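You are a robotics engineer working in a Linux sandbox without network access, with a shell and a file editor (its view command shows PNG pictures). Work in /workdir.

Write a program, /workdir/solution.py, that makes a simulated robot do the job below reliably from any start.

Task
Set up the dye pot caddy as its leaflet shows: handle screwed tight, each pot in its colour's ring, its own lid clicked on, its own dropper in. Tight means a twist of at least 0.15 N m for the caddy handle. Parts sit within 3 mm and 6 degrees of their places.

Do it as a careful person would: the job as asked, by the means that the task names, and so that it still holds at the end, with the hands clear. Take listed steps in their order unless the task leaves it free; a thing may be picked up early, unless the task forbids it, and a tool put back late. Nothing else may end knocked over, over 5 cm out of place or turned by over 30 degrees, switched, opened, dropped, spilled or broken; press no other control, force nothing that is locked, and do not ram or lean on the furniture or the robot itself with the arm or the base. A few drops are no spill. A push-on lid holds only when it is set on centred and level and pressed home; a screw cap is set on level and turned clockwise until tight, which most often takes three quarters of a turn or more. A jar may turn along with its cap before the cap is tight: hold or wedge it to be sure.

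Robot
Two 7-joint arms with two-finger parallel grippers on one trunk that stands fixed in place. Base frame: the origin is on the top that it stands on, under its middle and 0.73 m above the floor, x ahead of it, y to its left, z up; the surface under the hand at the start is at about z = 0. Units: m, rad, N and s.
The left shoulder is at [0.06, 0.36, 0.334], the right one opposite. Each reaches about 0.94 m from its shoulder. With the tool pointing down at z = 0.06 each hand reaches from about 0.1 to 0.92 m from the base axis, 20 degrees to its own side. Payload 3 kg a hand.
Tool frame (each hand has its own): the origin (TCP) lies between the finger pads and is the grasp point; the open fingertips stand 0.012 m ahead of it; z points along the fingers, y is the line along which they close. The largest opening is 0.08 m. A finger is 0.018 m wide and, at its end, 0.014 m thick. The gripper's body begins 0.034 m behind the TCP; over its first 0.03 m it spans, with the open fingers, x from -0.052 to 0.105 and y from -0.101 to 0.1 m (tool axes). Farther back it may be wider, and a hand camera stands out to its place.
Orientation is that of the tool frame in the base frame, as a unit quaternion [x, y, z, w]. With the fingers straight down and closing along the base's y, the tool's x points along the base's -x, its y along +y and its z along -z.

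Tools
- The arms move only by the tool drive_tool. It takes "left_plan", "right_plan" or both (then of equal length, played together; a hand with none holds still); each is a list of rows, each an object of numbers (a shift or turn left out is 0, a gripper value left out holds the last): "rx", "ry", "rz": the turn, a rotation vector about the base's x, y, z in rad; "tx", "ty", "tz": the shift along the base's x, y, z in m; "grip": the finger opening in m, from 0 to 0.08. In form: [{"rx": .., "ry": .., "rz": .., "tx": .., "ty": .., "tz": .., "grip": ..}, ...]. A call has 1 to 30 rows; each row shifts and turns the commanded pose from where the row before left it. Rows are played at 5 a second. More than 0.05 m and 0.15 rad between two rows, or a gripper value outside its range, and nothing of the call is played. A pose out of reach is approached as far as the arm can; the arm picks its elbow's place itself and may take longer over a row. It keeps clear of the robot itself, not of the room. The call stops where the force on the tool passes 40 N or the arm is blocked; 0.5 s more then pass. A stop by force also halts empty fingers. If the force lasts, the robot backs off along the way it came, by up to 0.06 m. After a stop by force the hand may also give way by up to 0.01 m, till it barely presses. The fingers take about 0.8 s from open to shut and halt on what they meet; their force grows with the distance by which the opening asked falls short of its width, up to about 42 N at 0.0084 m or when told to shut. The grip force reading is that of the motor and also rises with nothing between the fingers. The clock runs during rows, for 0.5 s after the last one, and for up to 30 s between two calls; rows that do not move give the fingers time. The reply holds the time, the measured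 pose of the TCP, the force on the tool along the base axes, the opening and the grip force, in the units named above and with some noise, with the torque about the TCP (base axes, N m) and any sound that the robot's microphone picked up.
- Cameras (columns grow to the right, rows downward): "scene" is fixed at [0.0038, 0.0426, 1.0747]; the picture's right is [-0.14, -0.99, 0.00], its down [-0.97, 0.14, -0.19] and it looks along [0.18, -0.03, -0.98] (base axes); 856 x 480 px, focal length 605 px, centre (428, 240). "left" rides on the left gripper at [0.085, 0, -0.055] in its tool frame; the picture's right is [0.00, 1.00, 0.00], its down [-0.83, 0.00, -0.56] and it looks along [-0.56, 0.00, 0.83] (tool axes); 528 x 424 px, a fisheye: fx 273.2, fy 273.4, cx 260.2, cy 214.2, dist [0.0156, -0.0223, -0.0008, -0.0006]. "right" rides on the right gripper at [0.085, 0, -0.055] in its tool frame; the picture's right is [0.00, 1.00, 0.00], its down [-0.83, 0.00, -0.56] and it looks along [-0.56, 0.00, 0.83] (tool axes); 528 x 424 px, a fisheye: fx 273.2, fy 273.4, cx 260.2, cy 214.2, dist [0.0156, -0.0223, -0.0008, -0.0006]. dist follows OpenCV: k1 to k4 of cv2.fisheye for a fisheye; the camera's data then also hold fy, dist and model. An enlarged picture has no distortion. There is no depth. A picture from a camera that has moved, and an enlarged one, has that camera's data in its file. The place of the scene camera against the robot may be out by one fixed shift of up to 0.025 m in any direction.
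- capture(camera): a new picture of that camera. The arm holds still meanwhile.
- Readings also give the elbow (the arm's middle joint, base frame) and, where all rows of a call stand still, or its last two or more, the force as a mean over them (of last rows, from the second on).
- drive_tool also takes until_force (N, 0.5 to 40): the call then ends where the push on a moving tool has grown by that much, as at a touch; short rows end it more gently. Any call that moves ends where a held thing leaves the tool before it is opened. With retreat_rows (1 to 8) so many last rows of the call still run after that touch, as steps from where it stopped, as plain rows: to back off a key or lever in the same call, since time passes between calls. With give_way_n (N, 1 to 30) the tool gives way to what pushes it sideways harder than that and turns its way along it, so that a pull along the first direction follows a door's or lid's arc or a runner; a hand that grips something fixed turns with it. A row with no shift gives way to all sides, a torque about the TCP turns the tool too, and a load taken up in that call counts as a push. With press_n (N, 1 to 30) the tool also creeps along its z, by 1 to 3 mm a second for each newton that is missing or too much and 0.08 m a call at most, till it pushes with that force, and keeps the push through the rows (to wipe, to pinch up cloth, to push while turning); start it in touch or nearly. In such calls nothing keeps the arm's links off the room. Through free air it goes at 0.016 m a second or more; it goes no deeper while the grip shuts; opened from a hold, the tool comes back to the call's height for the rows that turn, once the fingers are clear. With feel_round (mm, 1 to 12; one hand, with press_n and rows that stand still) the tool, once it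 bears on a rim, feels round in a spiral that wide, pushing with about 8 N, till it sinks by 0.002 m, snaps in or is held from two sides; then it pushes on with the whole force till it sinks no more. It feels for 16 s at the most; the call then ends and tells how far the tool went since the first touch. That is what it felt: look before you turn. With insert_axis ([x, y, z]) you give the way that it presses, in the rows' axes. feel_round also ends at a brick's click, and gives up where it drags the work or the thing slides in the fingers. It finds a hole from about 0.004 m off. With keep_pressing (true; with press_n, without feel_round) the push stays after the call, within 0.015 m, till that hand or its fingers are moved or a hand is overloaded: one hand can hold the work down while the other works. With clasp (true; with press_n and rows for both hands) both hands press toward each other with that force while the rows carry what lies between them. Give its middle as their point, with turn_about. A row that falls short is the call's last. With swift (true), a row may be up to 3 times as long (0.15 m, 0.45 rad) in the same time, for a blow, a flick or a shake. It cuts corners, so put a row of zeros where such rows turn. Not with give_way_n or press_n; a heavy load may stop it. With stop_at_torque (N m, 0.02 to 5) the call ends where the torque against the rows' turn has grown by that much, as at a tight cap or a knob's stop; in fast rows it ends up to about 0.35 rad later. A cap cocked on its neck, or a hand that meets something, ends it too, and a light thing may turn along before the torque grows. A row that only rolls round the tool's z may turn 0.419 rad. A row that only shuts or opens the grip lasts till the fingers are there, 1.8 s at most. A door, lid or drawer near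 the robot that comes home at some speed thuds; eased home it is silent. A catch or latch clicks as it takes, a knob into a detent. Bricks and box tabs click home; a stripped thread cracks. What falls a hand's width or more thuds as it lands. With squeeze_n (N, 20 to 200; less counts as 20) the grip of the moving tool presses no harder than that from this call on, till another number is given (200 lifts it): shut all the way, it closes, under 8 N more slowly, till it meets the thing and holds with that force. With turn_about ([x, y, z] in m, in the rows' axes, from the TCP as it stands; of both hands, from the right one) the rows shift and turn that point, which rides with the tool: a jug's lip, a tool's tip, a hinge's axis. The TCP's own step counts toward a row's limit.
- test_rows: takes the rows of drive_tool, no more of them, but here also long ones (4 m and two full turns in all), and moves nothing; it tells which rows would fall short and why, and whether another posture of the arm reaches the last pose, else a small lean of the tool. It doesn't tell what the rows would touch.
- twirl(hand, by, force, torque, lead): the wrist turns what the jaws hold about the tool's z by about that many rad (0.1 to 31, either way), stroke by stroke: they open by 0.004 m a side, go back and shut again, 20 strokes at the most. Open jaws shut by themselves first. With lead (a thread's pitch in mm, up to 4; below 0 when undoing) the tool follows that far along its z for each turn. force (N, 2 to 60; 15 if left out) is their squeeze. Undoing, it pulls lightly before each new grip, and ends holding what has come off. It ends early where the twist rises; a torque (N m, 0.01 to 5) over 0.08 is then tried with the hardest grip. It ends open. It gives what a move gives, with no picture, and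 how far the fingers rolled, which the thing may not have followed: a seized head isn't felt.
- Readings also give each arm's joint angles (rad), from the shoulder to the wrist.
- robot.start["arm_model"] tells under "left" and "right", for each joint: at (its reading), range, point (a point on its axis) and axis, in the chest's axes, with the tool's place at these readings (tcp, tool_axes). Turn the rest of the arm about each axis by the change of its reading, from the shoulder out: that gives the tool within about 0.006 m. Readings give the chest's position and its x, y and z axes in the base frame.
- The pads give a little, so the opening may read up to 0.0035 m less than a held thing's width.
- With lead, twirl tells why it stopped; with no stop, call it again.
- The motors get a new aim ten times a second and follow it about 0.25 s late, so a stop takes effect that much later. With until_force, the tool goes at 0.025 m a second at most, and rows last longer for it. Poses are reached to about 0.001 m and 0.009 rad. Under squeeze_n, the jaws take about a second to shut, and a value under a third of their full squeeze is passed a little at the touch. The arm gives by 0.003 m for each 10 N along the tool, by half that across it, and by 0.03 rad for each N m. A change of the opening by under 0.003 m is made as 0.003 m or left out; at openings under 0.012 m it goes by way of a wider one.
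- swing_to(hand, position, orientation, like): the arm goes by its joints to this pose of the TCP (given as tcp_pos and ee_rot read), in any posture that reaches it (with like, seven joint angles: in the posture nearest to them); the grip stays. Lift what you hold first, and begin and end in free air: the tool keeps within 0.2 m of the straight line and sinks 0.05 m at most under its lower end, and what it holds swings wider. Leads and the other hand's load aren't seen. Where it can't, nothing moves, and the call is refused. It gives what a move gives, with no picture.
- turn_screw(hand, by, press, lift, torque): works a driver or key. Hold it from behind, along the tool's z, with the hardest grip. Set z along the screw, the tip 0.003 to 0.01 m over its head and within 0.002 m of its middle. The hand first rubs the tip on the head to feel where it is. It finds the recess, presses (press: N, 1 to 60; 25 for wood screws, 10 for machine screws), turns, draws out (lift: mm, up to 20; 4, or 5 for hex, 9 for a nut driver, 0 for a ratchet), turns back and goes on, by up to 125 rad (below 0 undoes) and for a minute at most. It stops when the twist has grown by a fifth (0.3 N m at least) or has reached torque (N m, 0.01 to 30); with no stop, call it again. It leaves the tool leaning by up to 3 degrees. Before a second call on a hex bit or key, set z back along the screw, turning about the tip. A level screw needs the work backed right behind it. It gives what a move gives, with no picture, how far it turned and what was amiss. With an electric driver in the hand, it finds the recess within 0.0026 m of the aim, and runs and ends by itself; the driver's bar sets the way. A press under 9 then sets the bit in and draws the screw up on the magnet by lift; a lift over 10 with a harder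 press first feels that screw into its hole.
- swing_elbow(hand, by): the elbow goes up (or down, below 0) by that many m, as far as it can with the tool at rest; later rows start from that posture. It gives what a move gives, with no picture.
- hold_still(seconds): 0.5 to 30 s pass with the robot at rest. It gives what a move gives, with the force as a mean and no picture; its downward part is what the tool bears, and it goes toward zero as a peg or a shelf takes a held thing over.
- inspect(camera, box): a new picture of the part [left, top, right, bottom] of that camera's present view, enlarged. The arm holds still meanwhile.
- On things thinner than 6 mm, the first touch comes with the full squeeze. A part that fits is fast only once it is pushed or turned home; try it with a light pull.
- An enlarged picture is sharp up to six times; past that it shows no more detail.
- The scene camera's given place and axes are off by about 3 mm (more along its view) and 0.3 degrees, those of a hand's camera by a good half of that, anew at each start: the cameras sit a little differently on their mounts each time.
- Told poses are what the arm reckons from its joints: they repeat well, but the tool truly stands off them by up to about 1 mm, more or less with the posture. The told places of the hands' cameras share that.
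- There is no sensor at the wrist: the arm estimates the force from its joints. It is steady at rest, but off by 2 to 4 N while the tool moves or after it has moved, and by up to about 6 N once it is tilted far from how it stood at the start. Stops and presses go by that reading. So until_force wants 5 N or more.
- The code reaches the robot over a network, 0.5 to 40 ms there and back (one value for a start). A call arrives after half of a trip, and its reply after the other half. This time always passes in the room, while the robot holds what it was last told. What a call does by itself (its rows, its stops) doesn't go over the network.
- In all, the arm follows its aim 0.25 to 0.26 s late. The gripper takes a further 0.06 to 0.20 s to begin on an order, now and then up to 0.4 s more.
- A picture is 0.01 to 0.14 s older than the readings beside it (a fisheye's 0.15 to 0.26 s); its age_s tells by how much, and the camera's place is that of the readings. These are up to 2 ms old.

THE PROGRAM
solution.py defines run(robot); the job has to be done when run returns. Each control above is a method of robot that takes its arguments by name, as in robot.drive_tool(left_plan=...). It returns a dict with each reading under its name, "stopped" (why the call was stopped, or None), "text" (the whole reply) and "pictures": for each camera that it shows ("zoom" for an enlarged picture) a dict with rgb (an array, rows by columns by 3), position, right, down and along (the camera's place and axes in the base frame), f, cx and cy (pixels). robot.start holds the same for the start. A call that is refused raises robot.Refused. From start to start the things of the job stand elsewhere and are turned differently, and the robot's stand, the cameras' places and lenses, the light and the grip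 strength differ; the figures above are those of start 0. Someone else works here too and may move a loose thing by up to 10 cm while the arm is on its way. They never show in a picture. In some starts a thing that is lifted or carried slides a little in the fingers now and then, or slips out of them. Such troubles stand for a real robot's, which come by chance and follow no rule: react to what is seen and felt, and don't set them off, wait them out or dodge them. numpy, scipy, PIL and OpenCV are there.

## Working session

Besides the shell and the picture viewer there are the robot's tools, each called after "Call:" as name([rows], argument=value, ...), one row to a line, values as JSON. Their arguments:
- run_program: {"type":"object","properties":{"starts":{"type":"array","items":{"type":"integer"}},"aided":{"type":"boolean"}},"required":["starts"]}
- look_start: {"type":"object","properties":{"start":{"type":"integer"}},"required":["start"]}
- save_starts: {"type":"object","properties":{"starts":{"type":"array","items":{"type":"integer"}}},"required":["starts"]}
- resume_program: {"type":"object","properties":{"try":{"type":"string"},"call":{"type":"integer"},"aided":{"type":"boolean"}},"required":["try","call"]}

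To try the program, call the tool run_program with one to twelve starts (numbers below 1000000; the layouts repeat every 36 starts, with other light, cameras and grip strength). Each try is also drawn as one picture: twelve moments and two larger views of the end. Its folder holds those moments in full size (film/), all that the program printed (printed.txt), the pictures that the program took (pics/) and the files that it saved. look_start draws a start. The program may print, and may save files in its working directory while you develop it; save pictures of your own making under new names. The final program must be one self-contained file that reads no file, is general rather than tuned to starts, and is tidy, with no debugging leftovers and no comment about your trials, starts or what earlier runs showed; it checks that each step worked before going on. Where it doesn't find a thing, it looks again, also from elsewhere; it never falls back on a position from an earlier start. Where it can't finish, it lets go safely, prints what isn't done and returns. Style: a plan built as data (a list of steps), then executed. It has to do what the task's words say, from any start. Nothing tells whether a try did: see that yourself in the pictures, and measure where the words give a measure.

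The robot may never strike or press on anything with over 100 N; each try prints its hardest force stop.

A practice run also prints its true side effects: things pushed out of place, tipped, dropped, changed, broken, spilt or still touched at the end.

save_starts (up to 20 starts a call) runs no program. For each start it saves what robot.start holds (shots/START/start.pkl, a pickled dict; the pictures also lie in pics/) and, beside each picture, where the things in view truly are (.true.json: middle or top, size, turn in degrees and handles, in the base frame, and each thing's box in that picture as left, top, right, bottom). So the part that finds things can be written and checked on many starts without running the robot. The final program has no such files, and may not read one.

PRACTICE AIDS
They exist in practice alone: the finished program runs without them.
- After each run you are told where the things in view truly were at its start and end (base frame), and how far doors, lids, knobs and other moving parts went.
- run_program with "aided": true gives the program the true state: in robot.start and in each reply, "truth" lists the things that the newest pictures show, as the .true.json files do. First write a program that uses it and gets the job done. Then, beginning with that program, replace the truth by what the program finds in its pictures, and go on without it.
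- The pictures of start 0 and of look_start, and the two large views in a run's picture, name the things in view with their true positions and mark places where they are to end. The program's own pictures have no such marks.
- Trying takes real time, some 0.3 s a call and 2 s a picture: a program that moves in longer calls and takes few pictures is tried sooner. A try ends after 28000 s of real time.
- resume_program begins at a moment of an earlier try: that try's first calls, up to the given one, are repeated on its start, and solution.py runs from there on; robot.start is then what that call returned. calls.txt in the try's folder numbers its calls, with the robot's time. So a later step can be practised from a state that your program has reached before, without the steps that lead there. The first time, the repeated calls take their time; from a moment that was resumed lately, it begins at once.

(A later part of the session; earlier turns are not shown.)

View /tmp/sheet1.png

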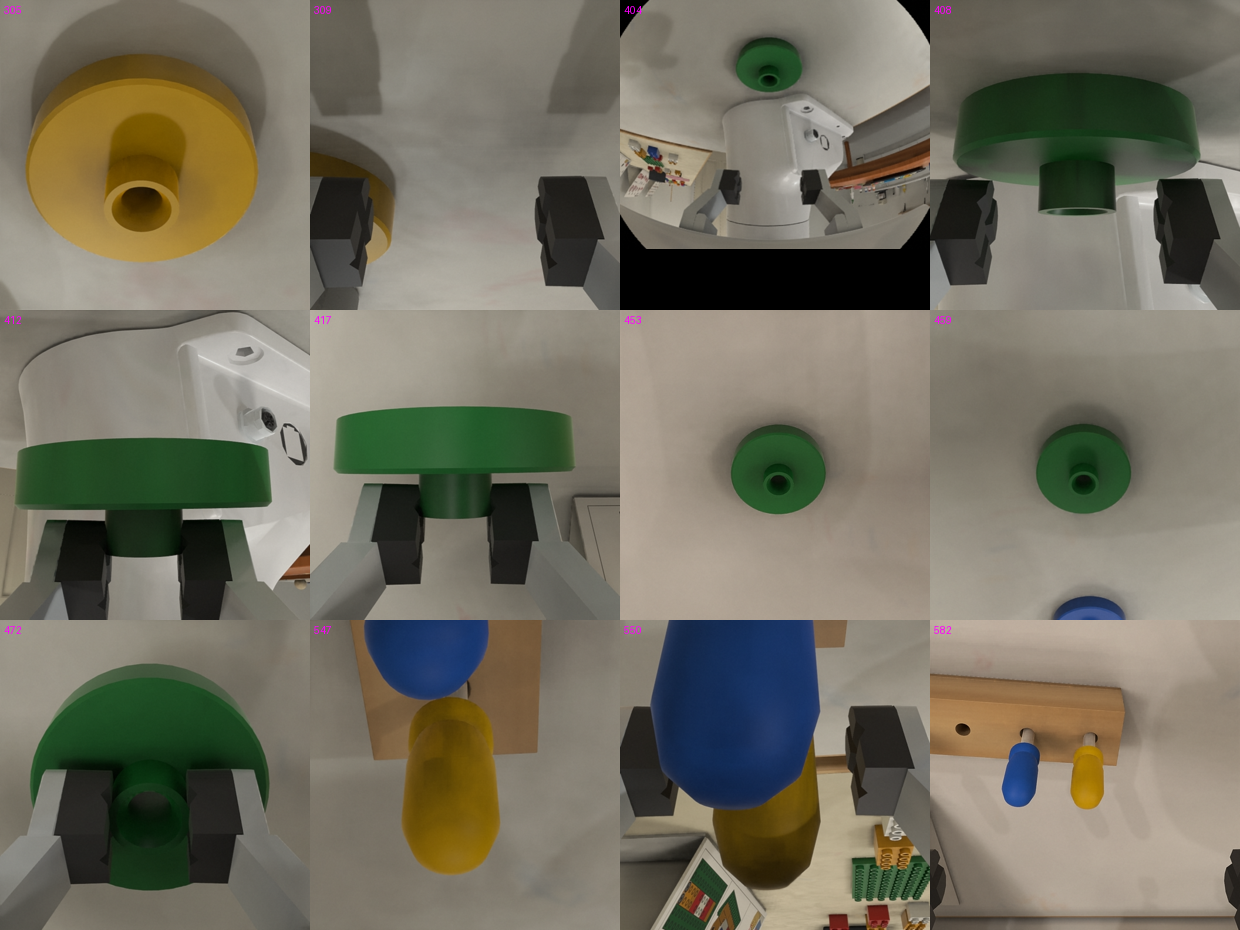

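View /tmp/sheet.png

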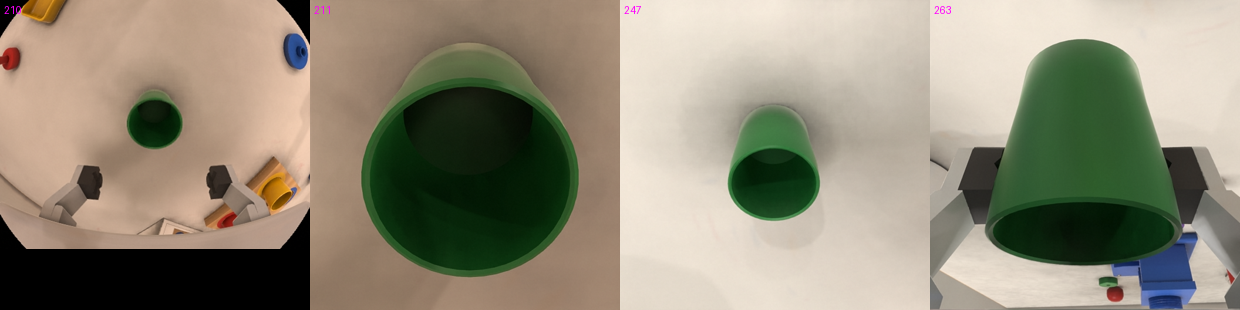

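Call:
run_program(starts=[408,409,410,411,412,413,414,415,416,417,418,419])

```text
start 408: the program ran to its end; ended at 737 s after 536 calls; force stops 0; side effects: none; picture: runs/045_start408/film.png
truly, at the start (base frame, m): pot caddy middle [0.387, -0.014, 0.019], turned -82.0 degrees; dye pot middle [0.442, -0.221, 0.029], turned 29.0 degrees; dropper middle [0.428, 0.205, 0.058], turned -111.0 degrees; dye pot middle [0.112, 0.187, 0.029], turned 55.0 degrees; dropper middle [0.461, 0.294, 0.058], turned -111.0 degrees; dye pot middle [0.302, -0.178, 0.029], turned 154.0 degrees; dropper middle [0.41, 0.16, 0.058], turned -111.0 degrees; dye pot middle [0.249, 0.168, 0.029], turned 161.0 degrees; dropper middle [0.445, 0.252, 0.058], turned -111.0 degrees; caddy handle middle [0.162, -0.228, 0.02], turned -42.0 degrees; pot lid middle [0.172, 0.065, 0.011], turned 29.0 degrees; pot lid middle [0.334, -0.272, 0.011], turned 53.0 degrees; pot lid middle [0.245, 0.393, 0.011], turned 80.0 degrees; pot lid middle [0.325, -0.373, 0.011], turned -148.0 degrees; dye pot caddy leaflet middle [0.625, -0.05, 0.133], turned -90.0 degrees; dropper block middle [0.435, 0.228, 0.02], turned -111.0 degrees
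truly, at the end (base frame, m): pot caddy middle [0.388, -0.013, 0.019], turned -82.0 degrees; dye pot middle [0.434, 0.049, 0.037], turned 75.0 degrees; dropper middle [0.434, 0.049, 0.072], turned -111.0 degrees; dye pot middle [0.449, -0.059, 0.037], turned 31.0 degrees; dropper middle [0.449, -0.059, 0.072], turned 159.0 degrees; dye pot middle [0.326, 0.034, 0.037], turned -154.0 degrees; dropper middle [0.326, 0.034, 0.072], turned 2.0 degrees; dye pot middle [0.341, -0.074, 0.037], turned 139.0 degrees; dropper middle [0.341, -0.073, 0.072], turned -73.0 degrees; caddy handle middle [0.388, -0.013, 0.091], turned -179.0 degrees; pot lid middle [0.434, 0.049, 0.068], turned 55.0 degrees; pot lid middle [0.449, -0.059, 0.068], turned -43.0 degrees; pot lid middle [0.326, 0.034, 0.068], turned -70.0 degrees; pot lid middle [0.341, -0.074, 0.068], turned -43.0 degrees
click the yellow lid on: the yellow lid is not where it was
The caddy is set up.

start 409: the program ran to its end; ended at 636 s after 466 calls; force stops 0; side effects: none; picture: runs/045_start409/film.png
truly, at the start (base frame, m): pot caddy middle [0.38, 0.058, 0.019], turned -95.0 degrees; dye pot middle [0.354, -0.275, 0.029], turned 162.0 degrees; dropper middle [0.388, 0.29, 0.058], turned -114.0 degrees; dye pot middle [0.289, 0.355, 0.029], turned -80.0 degrees; dropper middle [0.426, 0.377, 0.058], turned -114.0 degrees; dye pot middle [0.305, -0.146, 0.029], turned -71.0 degrees; dropper middle [0.369, 0.246, 0.058], turned -114.0 degrees; dye pot middle [0.583, 0.354, 0.029], turned 143.0 degrees; dropper middle [0.408, 0.335, 0.058], turned -114.0 degrees; caddy handle middle [0.578, -0.243, 0.02], turned -155.0 degrees; pot lid middle [0.184, 0.158, 0.011], turned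 -83.0 degrees; pot lid middle [0.156, -0.213, 0.011], turned -114.0 degrees; pot lid middle [0.276, 0.259, 0.011], turned -57.0 degrees; pot lid middle [0.206, 0.004, 0.011], turned 100.0 degrees; dye pot caddy leaflet middle [0.617, 0.078, 0.133], turned -90.0 degrees; dropper block middle [0.397, 0.312, 0.02], turned -114.0 degrees
truly, at the end (base frame, m): pot caddy middle [0.381, 0.058, 0.019], turned -94.0 degrees; dye pot middle [0.44, 0.109, 0.037], turned 142.0 degrees; dropper middle [0.44, 0.11, 0.072], turned -118.0 degrees; dye pot middle [0.432, -0.002, 0.037], turned -54.0 degrees; dropper middle [0.432, -0.002, 0.072], turned 99.0 degrees; dye pot middle [0.33, 0.117, 0.037], turned -22.0 degrees; dropper middle [0.329, 0.117, 0.072], turned -51.0 degrees; dye pot middle [0.323, 0.007, 0.037], turned -160.0 degrees; dropper middle [0.323, 0.008, 0.072], turned -141.0 degrees; caddy handle middle [0.381, 0.058, 0.091], turned 132.0 degrees; pot lid middle [0.44, 0.109, 0.068], turned -27.0 degrees; pot lid middle [0.432, -0.002, 0.068], turned -162.0 degrees; pot lid middle [0.33, 0.117, 0.068], turned -114.0 degrees; pot lid middle [0.323, 0.007, 0.068], turned 37.0 degrees
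The caddy is set up.

start 410: the program ran to its end; ended at 751 s after 535 calls; force stops 0; side effects: none; picture: runs/045_start410/film.png
truly, at the start (base frame, m): pot caddy middle [0.331, -0.034, 0.019], turned -100.0 degrees; dye pot middle [0.465, -0.213, 0.029], turned -44.0 degrees; dropper middle [0.417, 0.212, 0.058], turned -123.0 degrees; dye pot middle [0.343, 0.427, 0.029], turned -6.0 degrees; dropper middle [0.467, 0.292, 0.058], turned -123.0 degrees; dye pot middle [0.164, 0.017, 0.029], turned -92.0 degrees; dropper middle [0.39, 0.171, 0.058], turned -123.0 degrees; dye pot middle [0.22, 0.139, 0.029], turned -157.0 degrees; dropper middle [0.443, 0.254, 0.058], turned -123.0 degrees; caddy handle middle [0.34, -0.186, 0.02], turned 0.0 degrees; pot lid middle [0.091, 0.152, 0.011], turned 19.0 degrees; pot lid middle [0.112, -0.171, 0.011], turned 96.0 degrees; pot lid middle [0.229, 0.348, 0.011], turned 38.0 degrees; pot lid middle [0.227, -0.207, 0.011], turned -94.0 degrees; dye pot caddy leaflet middle [0.626, 0.001, 0.133], turned -90.0 degrees; dropper block middle [0.429, 0.233, 0.02], turned -123.0 degrees
truly, at the end (base frame, m): pot caddy middle [0.33, -0.034, 0.019], turned -99.0 degrees; dye pot middle [0.392, 0.011, 0.037], turned -106.0 degrees; dropper middle [0.392, 0.01, 0.072], turned 93.0 degrees; dye pot middle [0.376, -0.097, 0.037], turned -110.0 degrees; dropper middle [0.375, -0.096, 0.072], turned 145.0 degrees; dye pot middle [0.285, 0.028, 0.037], turned 33.0 degrees; dropper middle [0.286, 0.028, 0.072], turned -36.0 degrees; dye pot middle [0.268, -0.081, 0.037], turned 119.0 degrees; dropper middle [0.268, -0.081, 0.072], turned -95.0 degrees; caddy handle middle [0.33, -0.034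, 0.091], turned -32.0 degrees; pot lid middle [0.392, 0.011, 0.068], turned 85.0 degrees; pot lid middle [0.376, -0.097, 0.068], turned 59.0 degrees; pot lid middle [0.285, 0.028, 0.068], turned -123.0 degrees; pot lid middle [0.268, -0.081, 0.068], turned 46.0 degrees
set the green pot in its ring: something has been moved
set the green pot in its ring: the green pot is not where it was
The caddy is set up.

start 411: the program ran to its end; ended at 706 s after 501 calls; force stops 0; side effects: none; picture: runs/045_start411/film.png
truly, at the start (base frame, m): pot caddy middle [0.283, 0.094, 0.019], turned -98.0 degrees; dye pot middle [0.347, -0.099, 0.029], turned 2.0 degrees; dropper middle [0.394, 0.301, 0.058], turned -93.0 degrees; dye pot middle [0.542, 0.407, 0.029], turned -45.0 degrees; dropper middle [0.398, 0.395, 0.058], turned -93.0 degrees; dye pot middle [0.08, 0.099, 0.029], turned 50.0 degrees; dropper middle [0.392, 0.252, 0.058], turned -93.0 degrees; dye pot middle [0.297, 0.386, 0.029], turned -6.0 degrees; dropper middle [0.396, 0.35, 0.058], turned -93.0 degrees; caddy handle middle [0.326, -0.241, 0.02], turned 86.0 degrees; pot lid middle [0.294, 0.262, 0.011], turned -26.0 degrees; pot lid middle [0.151, -0.082, 0.011], turned -120.0 degrees; pot lid middle [0.326, 0.52, 0.011], turned -121.0 degrees; pot lid middle [0.264, -0.089, 0.011], turned -28.0 degrees; dye pot caddy leaflet middle [0.541, 0.073, 0.133], turned -89.0 degrees; dropper block middle [0.394, 0.325, 0.02], turned -93.0 degrees
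truly, at the end (base frame, m): pot caddy middle [0.284, 0.094, 0.019], turned -97.0 degrees; dye pot middle [0.346, 0.143, 0.037], turned -53.0 degrees; dropper middle [0.346, 0.143, 0.072], turned -122.0 degrees; dye pot middle [0.333, 0.032, 0.037], turned -15.0 degrees; dropper middle [0.333, 0.032, 0.072], turned -100.0 degrees; dye pot middle [0.236, 0.156, 0.037], turned 89.0 degrees; dropper middle [0.237, 0.156, 0.072], turned -152.0 degrees; dye pot middle [0.224, 0.046, 0.037], turned -161.0 degrees; dropper middle [0.224, 0.046, 0.072], turned -115.0 degrees; caddy handle middle [0.284, 0.094, 0.091], turned 8.0 degrees; pot lid middle [0.346, 0.143, 0.068], turned -61.0 degrees; pot lid middle [0.333, 0.032, 0.068], turned -135.0 degrees; pot lid middle [0.236, 0.156, 0.068], turned -60.0 degrees; pot lid middle [0.224, 0.046, 0.068], turned 94.0 degrees
set the red pot in its ring: something has been moved
The caddy is set up.

start 412: the program ran to its end; ended at 636 s after 470 calls; force stops 0; side effects: none; picture: runs/045_start412/film.png
truly, at the start (base frame, m): pot caddy middle [0.369, -0.099, 0.019], turned -178.0 degrees; dye pot middle [0.357, -0.365, 0.029], turned 138.0 degrees; dropper middle [0.379, 0.107, 0.058], turned -72.0 degrees; dye pot middle [0.206, 0.267, 0.029], turned 83.0 degrees; dropper middle [0.348, 0.196, 0.058], turned -72.0 degrees; dye pot middle [0.34, -0.286, 0.029], turned 95.0 degrees; dropper middle [0.394, 0.061, 0.058], turned -72.0 degrees; dye pot middle [0.504, 0.158, 0.029], turned 171.0 degrees; dropper middle [0.363, 0.154, 0.058], turned -72.0 degrees; caddy handle middle [0.479, -0.416, 0.02], turned 158.0 degrees; pot lid middle [0.232, 0.08, 0.011], turned 50.0 degrees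; pot lid middle [0.452, -0.341, 0.011], turned -173.0 degrees; pot lid middle [0.161, -0.066, 0.011], turned -119.0 degrees; pot lid middle [0.189, -0.19, 0.011], turned -144.0 degrees; dye pot caddy leaflet middle [0.62, -0.127, 0.133], turned -88.0 degrees; dropper block middle [0.37, 0.129, 0.02], turned -72.0 degrees
truly, at the end (base frame, m): pot caddy middle [0.367, -0.104, 0.019], turned -178.0 degrees; dye pot middle [0.425, -0.157, 0.037], turned 162.0 degrees; dropper middle [0.425, -0.157, 0.072], turned -9.0 degrees; dye pot middle [0.314, -0.161, 0.037], turned 49.0 degrees; dropper middle [0.314, -0.161, 0.072], turned -1.0 degrees; dye pot middle [0.419, -0.047, 0.037], turned 145.0 degrees; dropper middle [0.419, -0.048, 0.072], turned -128.0 degrees; dye pot middle [0.31, -0.052, 0.037], turned 100.0 degrees; dropper middle [0.31, -0.052, 0.072], turned 36.0 degrees; caddy handle middle [0.367, -0.104, 0.091], turned 54.0 degrees; pot lid middle [0.425, -0.157, 0.068], turned 1.0 degrees; pot lid middle [0.314, -0.161, 0.068], turned -155.0 degrees; pot lid middle [0.419, -0.047, 0.068], turned -47.0 degrees; pot lid middle [0.31, -0.052, 0.068], turned -95.0 degrees
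The caddy is set up.

start 413: the program ran to its end; ended at 702 s after 501 calls; force stops 0; side effects: none; picture: runs/045_start413/film.png
truly, at the start (base frame, m): pot caddy middle [0.225, -0.012, 0.019], turned -104.0 degrees; dye pot middle [0.297, -0.198, 0.029], turned -18.0 degrees; dropper middle [0.33, 0.315, 0.058], turned -83.0 degrees; dye pot middle [0.268, 0.19, 0.029], turned 0.0 degrees; dropper middle [0.316, 0.408, 0.058], turned -83.0 degrees; dye pot middle [0.541, -0.319, 0.029], turned -66.0 degrees; dropper middle [0.336, 0.267, 0.058], turned -83.0 degrees; dropper middle [0.323, 0.364, 0.058], turned -83.0 degrees; caddy handle middle [0.525, -0.2, 0.02], turned 161.0 degrees; pot lid middle [0.423, 0.011, 0.011], turned 41.0 degrees; pot lid middle [0.407, -0.152, 0.011], turned 90.0 degrees; pot lid middle [0.232, 0.335, 0.011], turned 138.0 degrees; pot lid middle [0.18, -0.225, 0.011], turned -53.0 degrees; dye pot caddy leaflet middle [0.603, 0.076, 0.133], turned -90.0 degrees; dropper block middle [0.325, 0.339, 0.02], turned -83.0 degrees; white two-by-three brick middle [0.353, 0.701, 0.012], turned 88.0 degrees
truly, at the end (base frame, m): pot caddy middle [0.224, -0.011, 0.019], turned -102.0 degrees; dye pot middle [0.289, 0.032, 0.037], turned -90.0 degrees; dropper middle [0.29, 0.031, 0.072], turned -117.0 degrees; dye pot middle [0.266, -0.075, 0.037], turned 62.0 degrees; dropper middle [0.266, -0.075, 0.072], turned -87.0 degrees; dye pot middle [0.181, 0.054, 0.037], turned -40.0 degrees; dropper middle [0.181, 0.054, 0.072], turned -34.0 degrees; dye pot middle [0.158, -0.053, 0.037], turned 155.0 degrees; dropper middle [0.157, -0.053, 0.072], turned -50.0 degrees; caddy handle middle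 [0.224, -0.011, 0.091], turned -57.0 degrees; pot lid middle [0.289, 0.032, 0.068], turned 82.0 degrees; pot lid middle [0.266, -0.075, 0.068], turned 85.0 degrees; pot lid middle [0.181, 0.054, 0.068], turned 180.0 degrees; pot lid middle [0.158, -0.053, 0.068], turned 77.0 degrees
click the blue lid on: the blue lid is not where it was
The caddy is set up.

start 414: the program ran to its end; ended at 647 s after 484 calls; force stops 0; side effects: none; picture: runs/045_start414/film.png
truly, at the start (base frame, m): pot caddy middle [0.333, -0.014, 0.019], turned 7.0 degrees; dye pot middle [0.262, -0.34, 0.029], turned 115.0 degrees; dropper middle [0.419, 0.214, 0.058], turned -103.0 degrees; dye pot middle [0.286, 0.162, 0.029], turned -84.0 degrees; dropper middle [0.438, 0.307, 0.058], turned -103.0 degrees; dye pot middle [0.395, -0.255, 0.029], turned -80.0 degrees; dropper middle [0.409, 0.167, 0.058], turned -103.0 degrees; dye pot middle [0.288, 0.301, 0.029], turned 142.0 degrees; dropper middle [0.429, 0.263, 0.058], turned -103.0 degrees; caddy handle middle [0.429, -0.173, 0.02], turned 180.0 degrees; pot lid middle [0.538, 0.292, 0.011], turned 100.0 degrees; pot lid middle [0.11, -0.07, 0.011], turned -19.0 degrees; pot lid middle [0.293, -0.202, 0.011], turned -92.0 degrees; dye pot caddy leaflet middle [0.611, -0.036, 0.133], turned -89.0 degrees; dropper block middle [0.423, 0.238, 0.02], turned -103.0 degrees; white two-by-three brick middle [0.353, 0.651, 0.012], turned 88.0 degrees
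truly, at the end (base frame, m): pot caddy middle [0.332, -0.014, 0.019], turned 7.0 degrees; dye pot middle [0.272, 0.034, 0.037], turned 174.0 degrees; dropper middle [0.273, 0.035, 0.072], turned -73.0 degrees; dye pot middle [0.38, 0.048, 0.037], turned -24.0 degrees; dye pot middle [0.285, -0.075, 0.037], turned 33.0 degrees; dropper middle [0.285, -0.074, 0.072], turned -51.0 degrees; dye pot middle [0.394, -0.061, 0.037], turned -151.0 degrees; dropper middle [0.394, -0.06, 0.072], turned -36.0 degrees; caddy handle middle [0.332, -0.014, 0.091], turned 174.0 degrees; pot lid middle [0.272, 0.034, 0.068], turned 159.0 degrees; pot lid middle [0.38, 0.048, 0.068], turned 18.0 degrees; pot lid middle [0.285, -0.075, 0.068], turned -26.0 degrees; pot lid middle [0.394, -0.061, 0.068], turned -142.0 degrees
The caddy is set up.

start 415: the program ran to its end; ended at 1226 s after 794 calls; force stops 0; side effects: none; picture: runs/045_start415/film.png
truly, at the start (base frame, m): pot caddy middle [0.243, -0.09, 0.019], turned -85.0 degrees; dye pot middle [0.44, -0.395, 0.029], turned -18.0 degrees; dropper middle [0.402, 0.01, 0.058], turned -93.0 degrees; dye pot middle [0.294, 0.119, 0.029], turned -155.0 degrees; dropper middle [0.406, 0.104, 0.058], turned -93.0 degrees; dye pot middle [0.43, -0.303, 0.029], turned 8.0 degrees; dropper middle [0.4, -0.039, 0.058], turned -93.0 degrees; dye pot middle [0.072, 0.132, 0.029], turned 58.0 degrees; dropper middle [0.404, 0.059, 0.058], turned -93.0 degrees; caddy handle middle [0.434, -0.207, 0.02], turned 174.0 degrees; pot lid middle [0.233, -0.267, 0.011], turned 41.0 degrees; pot lid middle [0.279, -0.448, 0.011], turned 116.0 degrees; pot lid middle [0.172, 0.169, 0.011], turned 144.0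 degrees; pot lid middle [0.178, -0.419, 0.011], turned -34.0 degrees; dye pot caddy leaflet middle [0.624, -0.11, 0.133], turned -90.0 degrees; dropper block middle [0.402, 0.034, 0.02], turned -93.0 degrees
truly, at the end (base frame, m): pot caddy middle [0.241, -0.09, 0.019], turned -85.0 degrees; dye pot middle [0.29, -0.031, 0.037], turned -65.0 degrees; dropper middle [0.402, 0.01, 0.058], turned -93.0 degrees; dye pot middle [0.3, -0.139, 0.037], turned -171.0 degrees; dropper middle [0.406, 0.104, 0.058], turned -93.0 degrees; dye pot middle [0.181, -0.04, 0.037], turned 179.0 degrees; dropper middle [0.4, -0.039, 0.058], turned -93.0 degrees; dye pot middle [0.191, -0.15, 0.037], turned -123.0 degrees; dropper middle [0.404, 0.059, 0.058], turned -93.0 degrees; caddy handle middle [0.241, -0.09, 0.091], turned -32.0 degrees; pot lid middle [0.164, -0.243, 0.011], turned 37.0 degrees; pot lid middle [0.3, -0.139, 0.068], turned 40.0 degrees; pot lid middle [0.181, -0.04, 0.068], turned 128.0 degrees; pot lid middle [0.191, -0.15, 0.068], turned -163.0 degrees
click the red lid on: the red lid is not where it was
click the red lid on: the red lid cannot be taken so that it fits its place
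click the red lid on: the red lid cannot be taken so that it fits its place
click the red lid on: the red lid cannot be taken so that it fits its place
click the red lid on: the red lid cannot be taken so that it fits its place
click the red lid on: the red lid cannot be taken so that it fits its place
click the red lid on: the red lid cannot be taken so that it fits its place
click the red lid on: the red lid cannot be taken so that it fits its place
click the red lid on: the red lid cannot be taken so that it fits its place
NOT DONE: click the red lid on
NOT DONE: put the red dropper in
NOT DONE: put the yellow dropper in
NOT DONE: put the green dropper in
NOT DONE: put the blue dropper in

start 416: the program ran to its end; ended at 678 s after 493 calls; force stops 0; side effects: none; picture: runs/045_start416/film.png
truly, at the start (base frame, m): pot caddy middle [0.368, -0.016, 0.019], turned -81.0 degrees; dye pot middle [0.463, -0.178, 0.029], turned -156.0 degrees; dropper middle [0.437, 0.229, 0.058], turned -90.0 degrees; dye pot middle [0.531, 0.403, 0.029], turned 112.0 degrees; dropper middle [0.435, 0.324, 0.058], turned -90.0 degrees; dye pot middle [0.231, -0.378, 0.029], turned -67.0 degrees; dropper middle [0.437, 0.181, 0.058], turned -90.0 degrees; dye pot middle [0.24, 0.365, 0.029], turned -75.0 degrees; dropper middle [0.436, 0.279, 0.058], turned -90.0 degrees; caddy handle middle [0.488, -0.313, 0.02], turned 121.0 degrees; pot lid middle [0.186, 0.075, 0.011], turned 155.0 degrees; pot lid middle [0.373, -0.263, 0.011], turned -12.0 degrees; pot lid middle [0.338, 0.216, 0.011], turned -67.0 degrees; pot lid middle [0.172, -0.245, 0.011], turned -104.0 degrees; dye pot caddy leaflet middle [0.624, -0.01, 0.133], turned -90.0 degrees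; dropper block middle [0.435, 0.253, 0.02], turned -90.0 degrees
truly, at the end (base frame, m): pot caddy middle [0.368, -0.016, 0.019], turned -80.0 degrees; dye pot middle [0.413, 0.047, 0.037], turned -11.0 degrees; dropper middle [0.413, 0.047, 0.072], turned -111.0 degrees; dye pot middle [0.43, -0.061, 0.037], turned 70.0 degrees; dropper middle [0.429, -0.061, 0.072], turned 160.0 degrees; dye pot middle [0.304, 0.029, 0.037], turned 55.0 degrees; dropper middle [0.304, 0.029, 0.072], turned 25.0 degrees; dye pot middle [0.323, -0.08, 0.037], turned -141.0 degrees; dropper middle [0.323, -0.08, 0.072], turned -51.0 degrees; caddy handle middle [0.368, -0.016, 0.091], turned -124.0 degrees; pot lid middle [0.413, 0.047, 0.068], turned 158.0 degrees; pot lid middle [0.43, -0.061, 0.068], turned -15.0 degrees; pot lid middle [0.304, 0.029, 0.068], turned -104.0 degrees; pot lid middle [0.323, -0.08, 0.068], turned 16.0 degrees
set the yellow pot in its ring: the yellow pot is not where it was
The caddy is set up.

start 417: the program ran to its end; ended at 683 s after 495 calls; force stops 0; side effects: none; picture: runs/045_start417/film.png
truly, at the start (base frame, m): pot caddy middle [0.337, 0.143, 0.019], turned -76.0 degrees; dropper middle [0.429, 0.397, 0.058], turned -83.0 degrees; dye pot middle [0.147, 0.206, 0.029], turned 170.0 degrees; dropper middle [0.416, 0.491, 0.058], turned -83.0 degrees; dye pot middle [0.311, -0.065, 0.029], turned -180.0 degrees; dropper middle [0.435, 0.349, 0.058], turned -83.0 degrees; dye pot middle [0.209, 0.406, 0.029], turned 67.0 degrees; dropper middle [0.422, 0.446, 0.058], turned -83.0 degrees; pot lid middle [0.318, 0.455, 0.011], turned 111.0 degrees; pot lid middle [0.41, -0.123, 0.011], turned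 6.0 degrees; pot lid middle [0.298, 0.56, 0.011], turned -118.0 degrees; pot lid middle [0.127, -0.059, 0.011], turned 16.0 degrees; dye pot caddy leaflet middle [0.574, 0.14, 0.133], turned -90.0 degrees; dropper block middle [0.424, 0.421, 0.02], turned -83.0 degrees
truly, at the end (base frame, m): pot caddy middle [0.336, 0.143, 0.019], turned -74.0 degrees; dye pot middle [0.375, 0.211, 0.037], turned 106.0 degrees; dropper middle [0.376, 0.212, 0.072], turned -7.0 degrees; dye pot middle [0.404, 0.105, 0.037], turned 154.0 degrees; dropper middle [0.404, 0.104, 0.072], turned 113.0 degrees; dye pot middle [0.268, 0.182, 0.037], turned -133.0 degrees; dropper middle [0.268, 0.182, 0.072], turned -112.0 degrees; dye pot middle [0.298, 0.076, 0.037], turned -7.0 degrees; dropper middle [0.298, 0.076, 0.072], turned -171.0 degrees; caddy handle middle [0.336, 0.143, 0.091], turned 102.0 degrees; pot lid middle [0.375, 0.211, 0.068], turned 121.0 degrees; pot lid middle [0.404, 0.105, 0.068], turned 14.0 degrees; pot lid middle [0.268, 0.182, 0.068], turned -19.0 degrees; pot lid middle [0.298, 0.076, 0.068], turned -62.0 degrees
The caddy is set up.

start 418: the program ran to its end; ended at 599 s after 452 calls; force stops 0; side effects: none; picture: runs/045_start418/film.png
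truly, at the start (base frame, m): pot caddy middle [0.362, -0.055, 0.019], turned -88.0 degrees; dye pot middle [0.451, -0.359, 0.029], turned -18.0 degrees; dropper middle [0.42, 0.142, 0.058], turned -60.0 degrees; dye pot middle [0.294, 0.271, 0.029], turned -88.0 degrees; dropper middle [0.371, 0.222, 0.058], turned -60.0 degrees; dye pot middle [0.199, -0.075, 0.029], turned 18.0 degrees; dropper middle [0.444, 0.1, 0.058], turned -60.0 degrees; dye pot middle [0.185, 0.222, 0.029], turned -149.0 degrees; dropper middle [0.394, 0.184, 0.058], turned -60.0 degrees; caddy handle middle [0.356, -0.243, 0.02], turned -103.0 degrees; pot lid middle [0.29, -0.388, 0.011], turned 98.0 degrees; pot lid middle [0.218, 0.119, 0.011], turned -4.0 degrees; dye pot caddy leaflet middle [0.602, -0.101, 0.133], turned -92.0 degrees; dropper block middle [0.406, 0.162, 0.02], turned -60.0 degrees
truly, at the end (base frame, m): pot caddy middle [0.361, -0.054, 0.019], turned -87.0 degrees; dye pot middle [0.413, 0.004, 0.037], turned 53.0 degrees; dropper middle [0.414, 0.003, 0.072], turned -117.0 degrees; dye pot middle [0.42, -0.106, 0.037], turned 95.0 degrees; dropper middle [0.42, -0.106, 0.072], turned 176.0 degrees; dye pot middle [0.304, -0.004, 0.037], turned 52.0 degrees; dropper middle [0.303, -0.004, 0.072], turned -132.0 degrees; dye pot middle [0.309, -0.113, 0.037], turned 171.0 degrees; dropper middle [0.309, -0.113, 0.072], turned -109.0 degrees; caddy handle middle [0.361, -0.054, 0.091], turned 95.0 degrees; pot lid middle [0.413, 0.004, 0.068], turned 141.0 degrees; pot lid middle [0.42, -0.106, 0.068], turned 19.0 degrees; pot lid middle [0.304, -0.004, 0.068], turned 120.0 degrees; pot lid middle [0.309, -0.113, 0.068], turned -141.0 degrees
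The caddy is set up.

start 419: the program ran to its end; ended at 1593 s after 1033 calls; force stops 0; side effects: none; picture: runs/045_start419/film.png
truly, at the start (base frame, m): pot caddy middle [0.347, -0.038, 0.019], turned -112.0 degrees; dye pot middle [0.61, -0.293, 0.029], turned 48.0 degrees; dropper middle [0.465, 0.252, 0.058], turned -91.0 degrees; dye pot middle [0.353, 0.168, 0.029], turned -104.0 degrees; dropper middle [0.466, 0.346, 0.058], turned -91.0 degrees; dye pot middle [0.158, -0.112, 0.029], turned -164.0 degrees; dropper middle [0.464, 0.203, 0.058], turned -91.0 degrees; dye pot middle [0.241, 0.183, 0.029], turned 145.0 degrees; dropper middle [0.466, 0.301, 0.058], turned -91.0 degrees; caddy handle middle [0.279, -0.253, 0.02], turned -96.0 degrees; pot lid middle [0.374, 0.265, 0.011], turned 125.0 degrees; pot lid middle [0.36, -0.355, 0.011], turned 168.0 degrees; pot lid middle [0.286, 0.361, 0.011], turned 16.0 degrees; pot lid middle [0.451, -0.286, 0.011], turned -163.0 degrees; dye pot caddy leaflet middle [0.613, 0.008, 0.133], turned -89.0 degrees; dropper block middle [0.464, 0.276, 0.02], turned -91.0 degrees
truly, at the end (base frame, m): pot caddy middle [0.451, 0.12, 0.019], turned -89.0 degrees; dye pot middle [0.505, 0.175, 0.037], turned 87.0 degrees; dropper middle [0.505, 0.175, 0.072], turned -165.0 degrees; dye pot middle [0.506, 0.065, 0.037], turned 144.0 degrees; dropper middle [0.506, 0.065, 0.072], turned 142.0 degrees; dye pot middle [0.396, 0.174, 0.037], turned -11.0 degrees; dropper middle [0.397, 0.174, 0.072], turned -7.0 degrees; dye pot middle [0.397, 0.064, 0.037], turned 93.0 degrees; dropper middle [0.397, 0.064, 0.072], turned -61.0 degrees; caddy handle middle [0.451, 0.12,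 0.091], turned 34.0 degrees; pot lid middle [0.505, 0.175, 0.068], turned -34.0 degrees; pot lid middle [0.506, 0.065, 0.068], turned 177.0 degrees; pot lid middle [0.396, 0.174, 0.068], turned -87.0 degrees; pot lid middle [0.397, 0.064, 0.068], turned 130.0 degrees
stand the handle on its stud: the handle slipped out of the fingers
stand the handle on its stud: the handle is not in sight
stand the handle on its stud: the handle is not in sight
stand the handle on its stud: the handle is not in sight
stand the handle on its stud: the handle is not in sight
stand the handle on its stud: the handle slipped out of the fingers
stand the handle on its stud: the handle is not in sight
The caddy is set up.
```

```bash
cd /workdir; cp solution.py dev/solution_044.py; ls runs/045_start419/pics/*.png | xargs -n1 basename | tr '\n' ' ' | sed 's/.png//g; s/_zoom/z/g; s/_left/l/g; s/_right/r/g'; echo; cat > dev/seq.py <<'E'
import sys
L=[l.split() for l in open(sys.argv[1]+'/calls.txt') if l[0].isdigit()]
s=''
for l in L:
    s+={'drive_tool':'d','swing_to':'S','inspect':'i','capture':'C','hold_still':'.','test_rows':'t'}.get(l[3],'?')
    if int(l[0])%50==0: s+='[%s@%s]'%(l[0],l[1].split('.')[0])
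print(s)
E
python dev/seq.py runs/045_start419
```

```text
000l 000r 000_scene 010l 014l 017l 020l 027r 030r 034r 037r 042z 046z 051z 056r 057z 073l 074z 078z 081z 086l 087z 088z 098l 099z 1003l 1004z 1005z 1007z 100z 1012z 1016l 1017z 1020z 1025z 1030l 1031z 1032z 1034z 1039z 1043l 1044z 1047z 1051z 1055l 1056z 1057z 1059z 1064z 1068l 1069z 1072z 1075z 1080l 1081z 1082z 1084z 1091z 111l 115l 118l 121l 128r 132r 135r 138r 142r 145r 149r 152r 158l 161l 164l 168l 171z 173z 175z 178z 180z 184z 187z 189z 193l 196l 199l 202l 208r 211r 214r 217r 220r 224r 227r 230r 236l 239l 242l 245l 248z 250z 252z 254z 257z 260z 263z 265z 269l 272l 275l 278l 283r 287r 290r 293r 296r 299r 302r 306r 311l 314l 317l 320l 323z 325z 327z 329z 331z 336z 339z 341z 344l 347l 350l 353l 359r 362r 365r 368r 371r 374r 377r 380r 386l 389l 392l 395l 398z 400z 402z 404z 406z 409z 412z 415z 417z 420z 423z 425z 428l 431l 434l 438l 443r 446r 449r 452r 455r 458r 461r 464r 470l 473l 476l 479l 481z 484z 486z 488z 490z 492z 494z 496z 498z 502z 505z 507z 521l 524l 527l 530l 536r 539r 542r 545r 548r 551r 554r 557r 562l 565l 569l 572l 574z 576z 578z 580z 582z 585z 587z 589z 591z 594z 597z 599z 602l 605l 608l 611l 617r 620r 623r 626r 629r 632r 635r 638r 643l 646l 649l 652l 655z 657z 659z 661z 663z 665z 667z 669z 671z 674z 677z 679z 687z 691l 692z 693z 701z 753z 761r 762z 766z 769z 775r 776z 777z 785z 790r 791z 795z 799z 804r 805z 806z 813r 814z 815z 822z 830l 831z 834z 837z 843l 844z 845z 850z 857r 858z 861z 864z 868r 869z 870z 875z 881r 882z 885z 888z 893r 894z 895z 905z 910r 911z 914z 917z 922r 923z 924z 932z 937r 938z 941z 944z 948r 949z 950z 957z 963r 964z 967z 970z 974r 975z 976z 983z 991l 992z 995z 998z 
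dddSSS.CS.CS.CS.CSSS.CS.CS.CS.CdStiddidddiSt.Ciddd[50@78]ddSSdSSt.CiddiddiSt.CiidddddSt.Ciidd.dddS.CS.CS.CS[100@136].CSSdS.CS.CS.CS.CS.CS.CS.CS.CSSS.CS.CS.CS.CSiSiSiS[150@230]iSiSSiSSiSiS.CS.CS.CS.CSSS.CS.CS.CS.CS.CS.CS.CS.CS[200@299]SS.CS.CS.CS.CSiSiSiSiSiSSiSSiSiS.CS.CS.CS.CSSS.CS.[250@394]CS.CS.CS.CS.CS.CS.CSSS.CS.CS.CS.CSiSiSiSiSiSSSiSSi[300@484]SiS.CS.CS.CS.CSSS.CS.CS.CS.CS.CS.CS.CS.CSSS.CS.CS.[350@548]CS.CSiSiSiSiSiSSiSSiSiSiSSiSSiSiS.CS.CS.CS.CSSS.CS[400@646].CS.CS.CS.CS.CS.CS.CSSS.CS.CS.CS.CSiSiSiSiSiSiSiSi[450@736]SiSSiSSiSidStddddd.ddS.CS.CS.CS.CSSS.CS.CS.CS.CS.C[500@804]S.CS.CS.CSSS.CS.CS.CS.CSiSiSiSiSiSiSiSiSiSSiSSiSiS[550@910].CS.CS.CS.CSSS.CS.CS.CS.CS.CS.CS.CS.CSSS.CS.CS.CS.[600@970]CSiSiSiSiSiSiSiSiSiSSiSSiSidtddddiSt.Ciiddddddtidd[650@1074]dddddddddddddddddddddddddddddddddddddddddddddddiSS[700@1175]dSSt.CidddiddiSSSt.CiidddddddiSSt.CiddidddiSSt.Cii[750@1234]ddddt.CiiddddddiSSdSSt.CiddiddiSSt.CiiddddiSSSSt.C[800@1311]iddiddiSt.CiiddddidSSt.CiddiddiSSt.CiiddddddddiSSt[850@1372].CiddiddiSSt.CiidddddddiSSt.CiddiddiSt.CiiddddddiS[900@1433]St.CiddiddiSt.CiiddddddiSSdSSt.CiddiddiSSt.Ciididd[950@1495]ddiSt.CiddidddiSSt.CiididdddiSt.CiddidddiSt.Ciidid[1000@1550]dddiSt.CiddiddiSSt.CiididdddddiSS
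```

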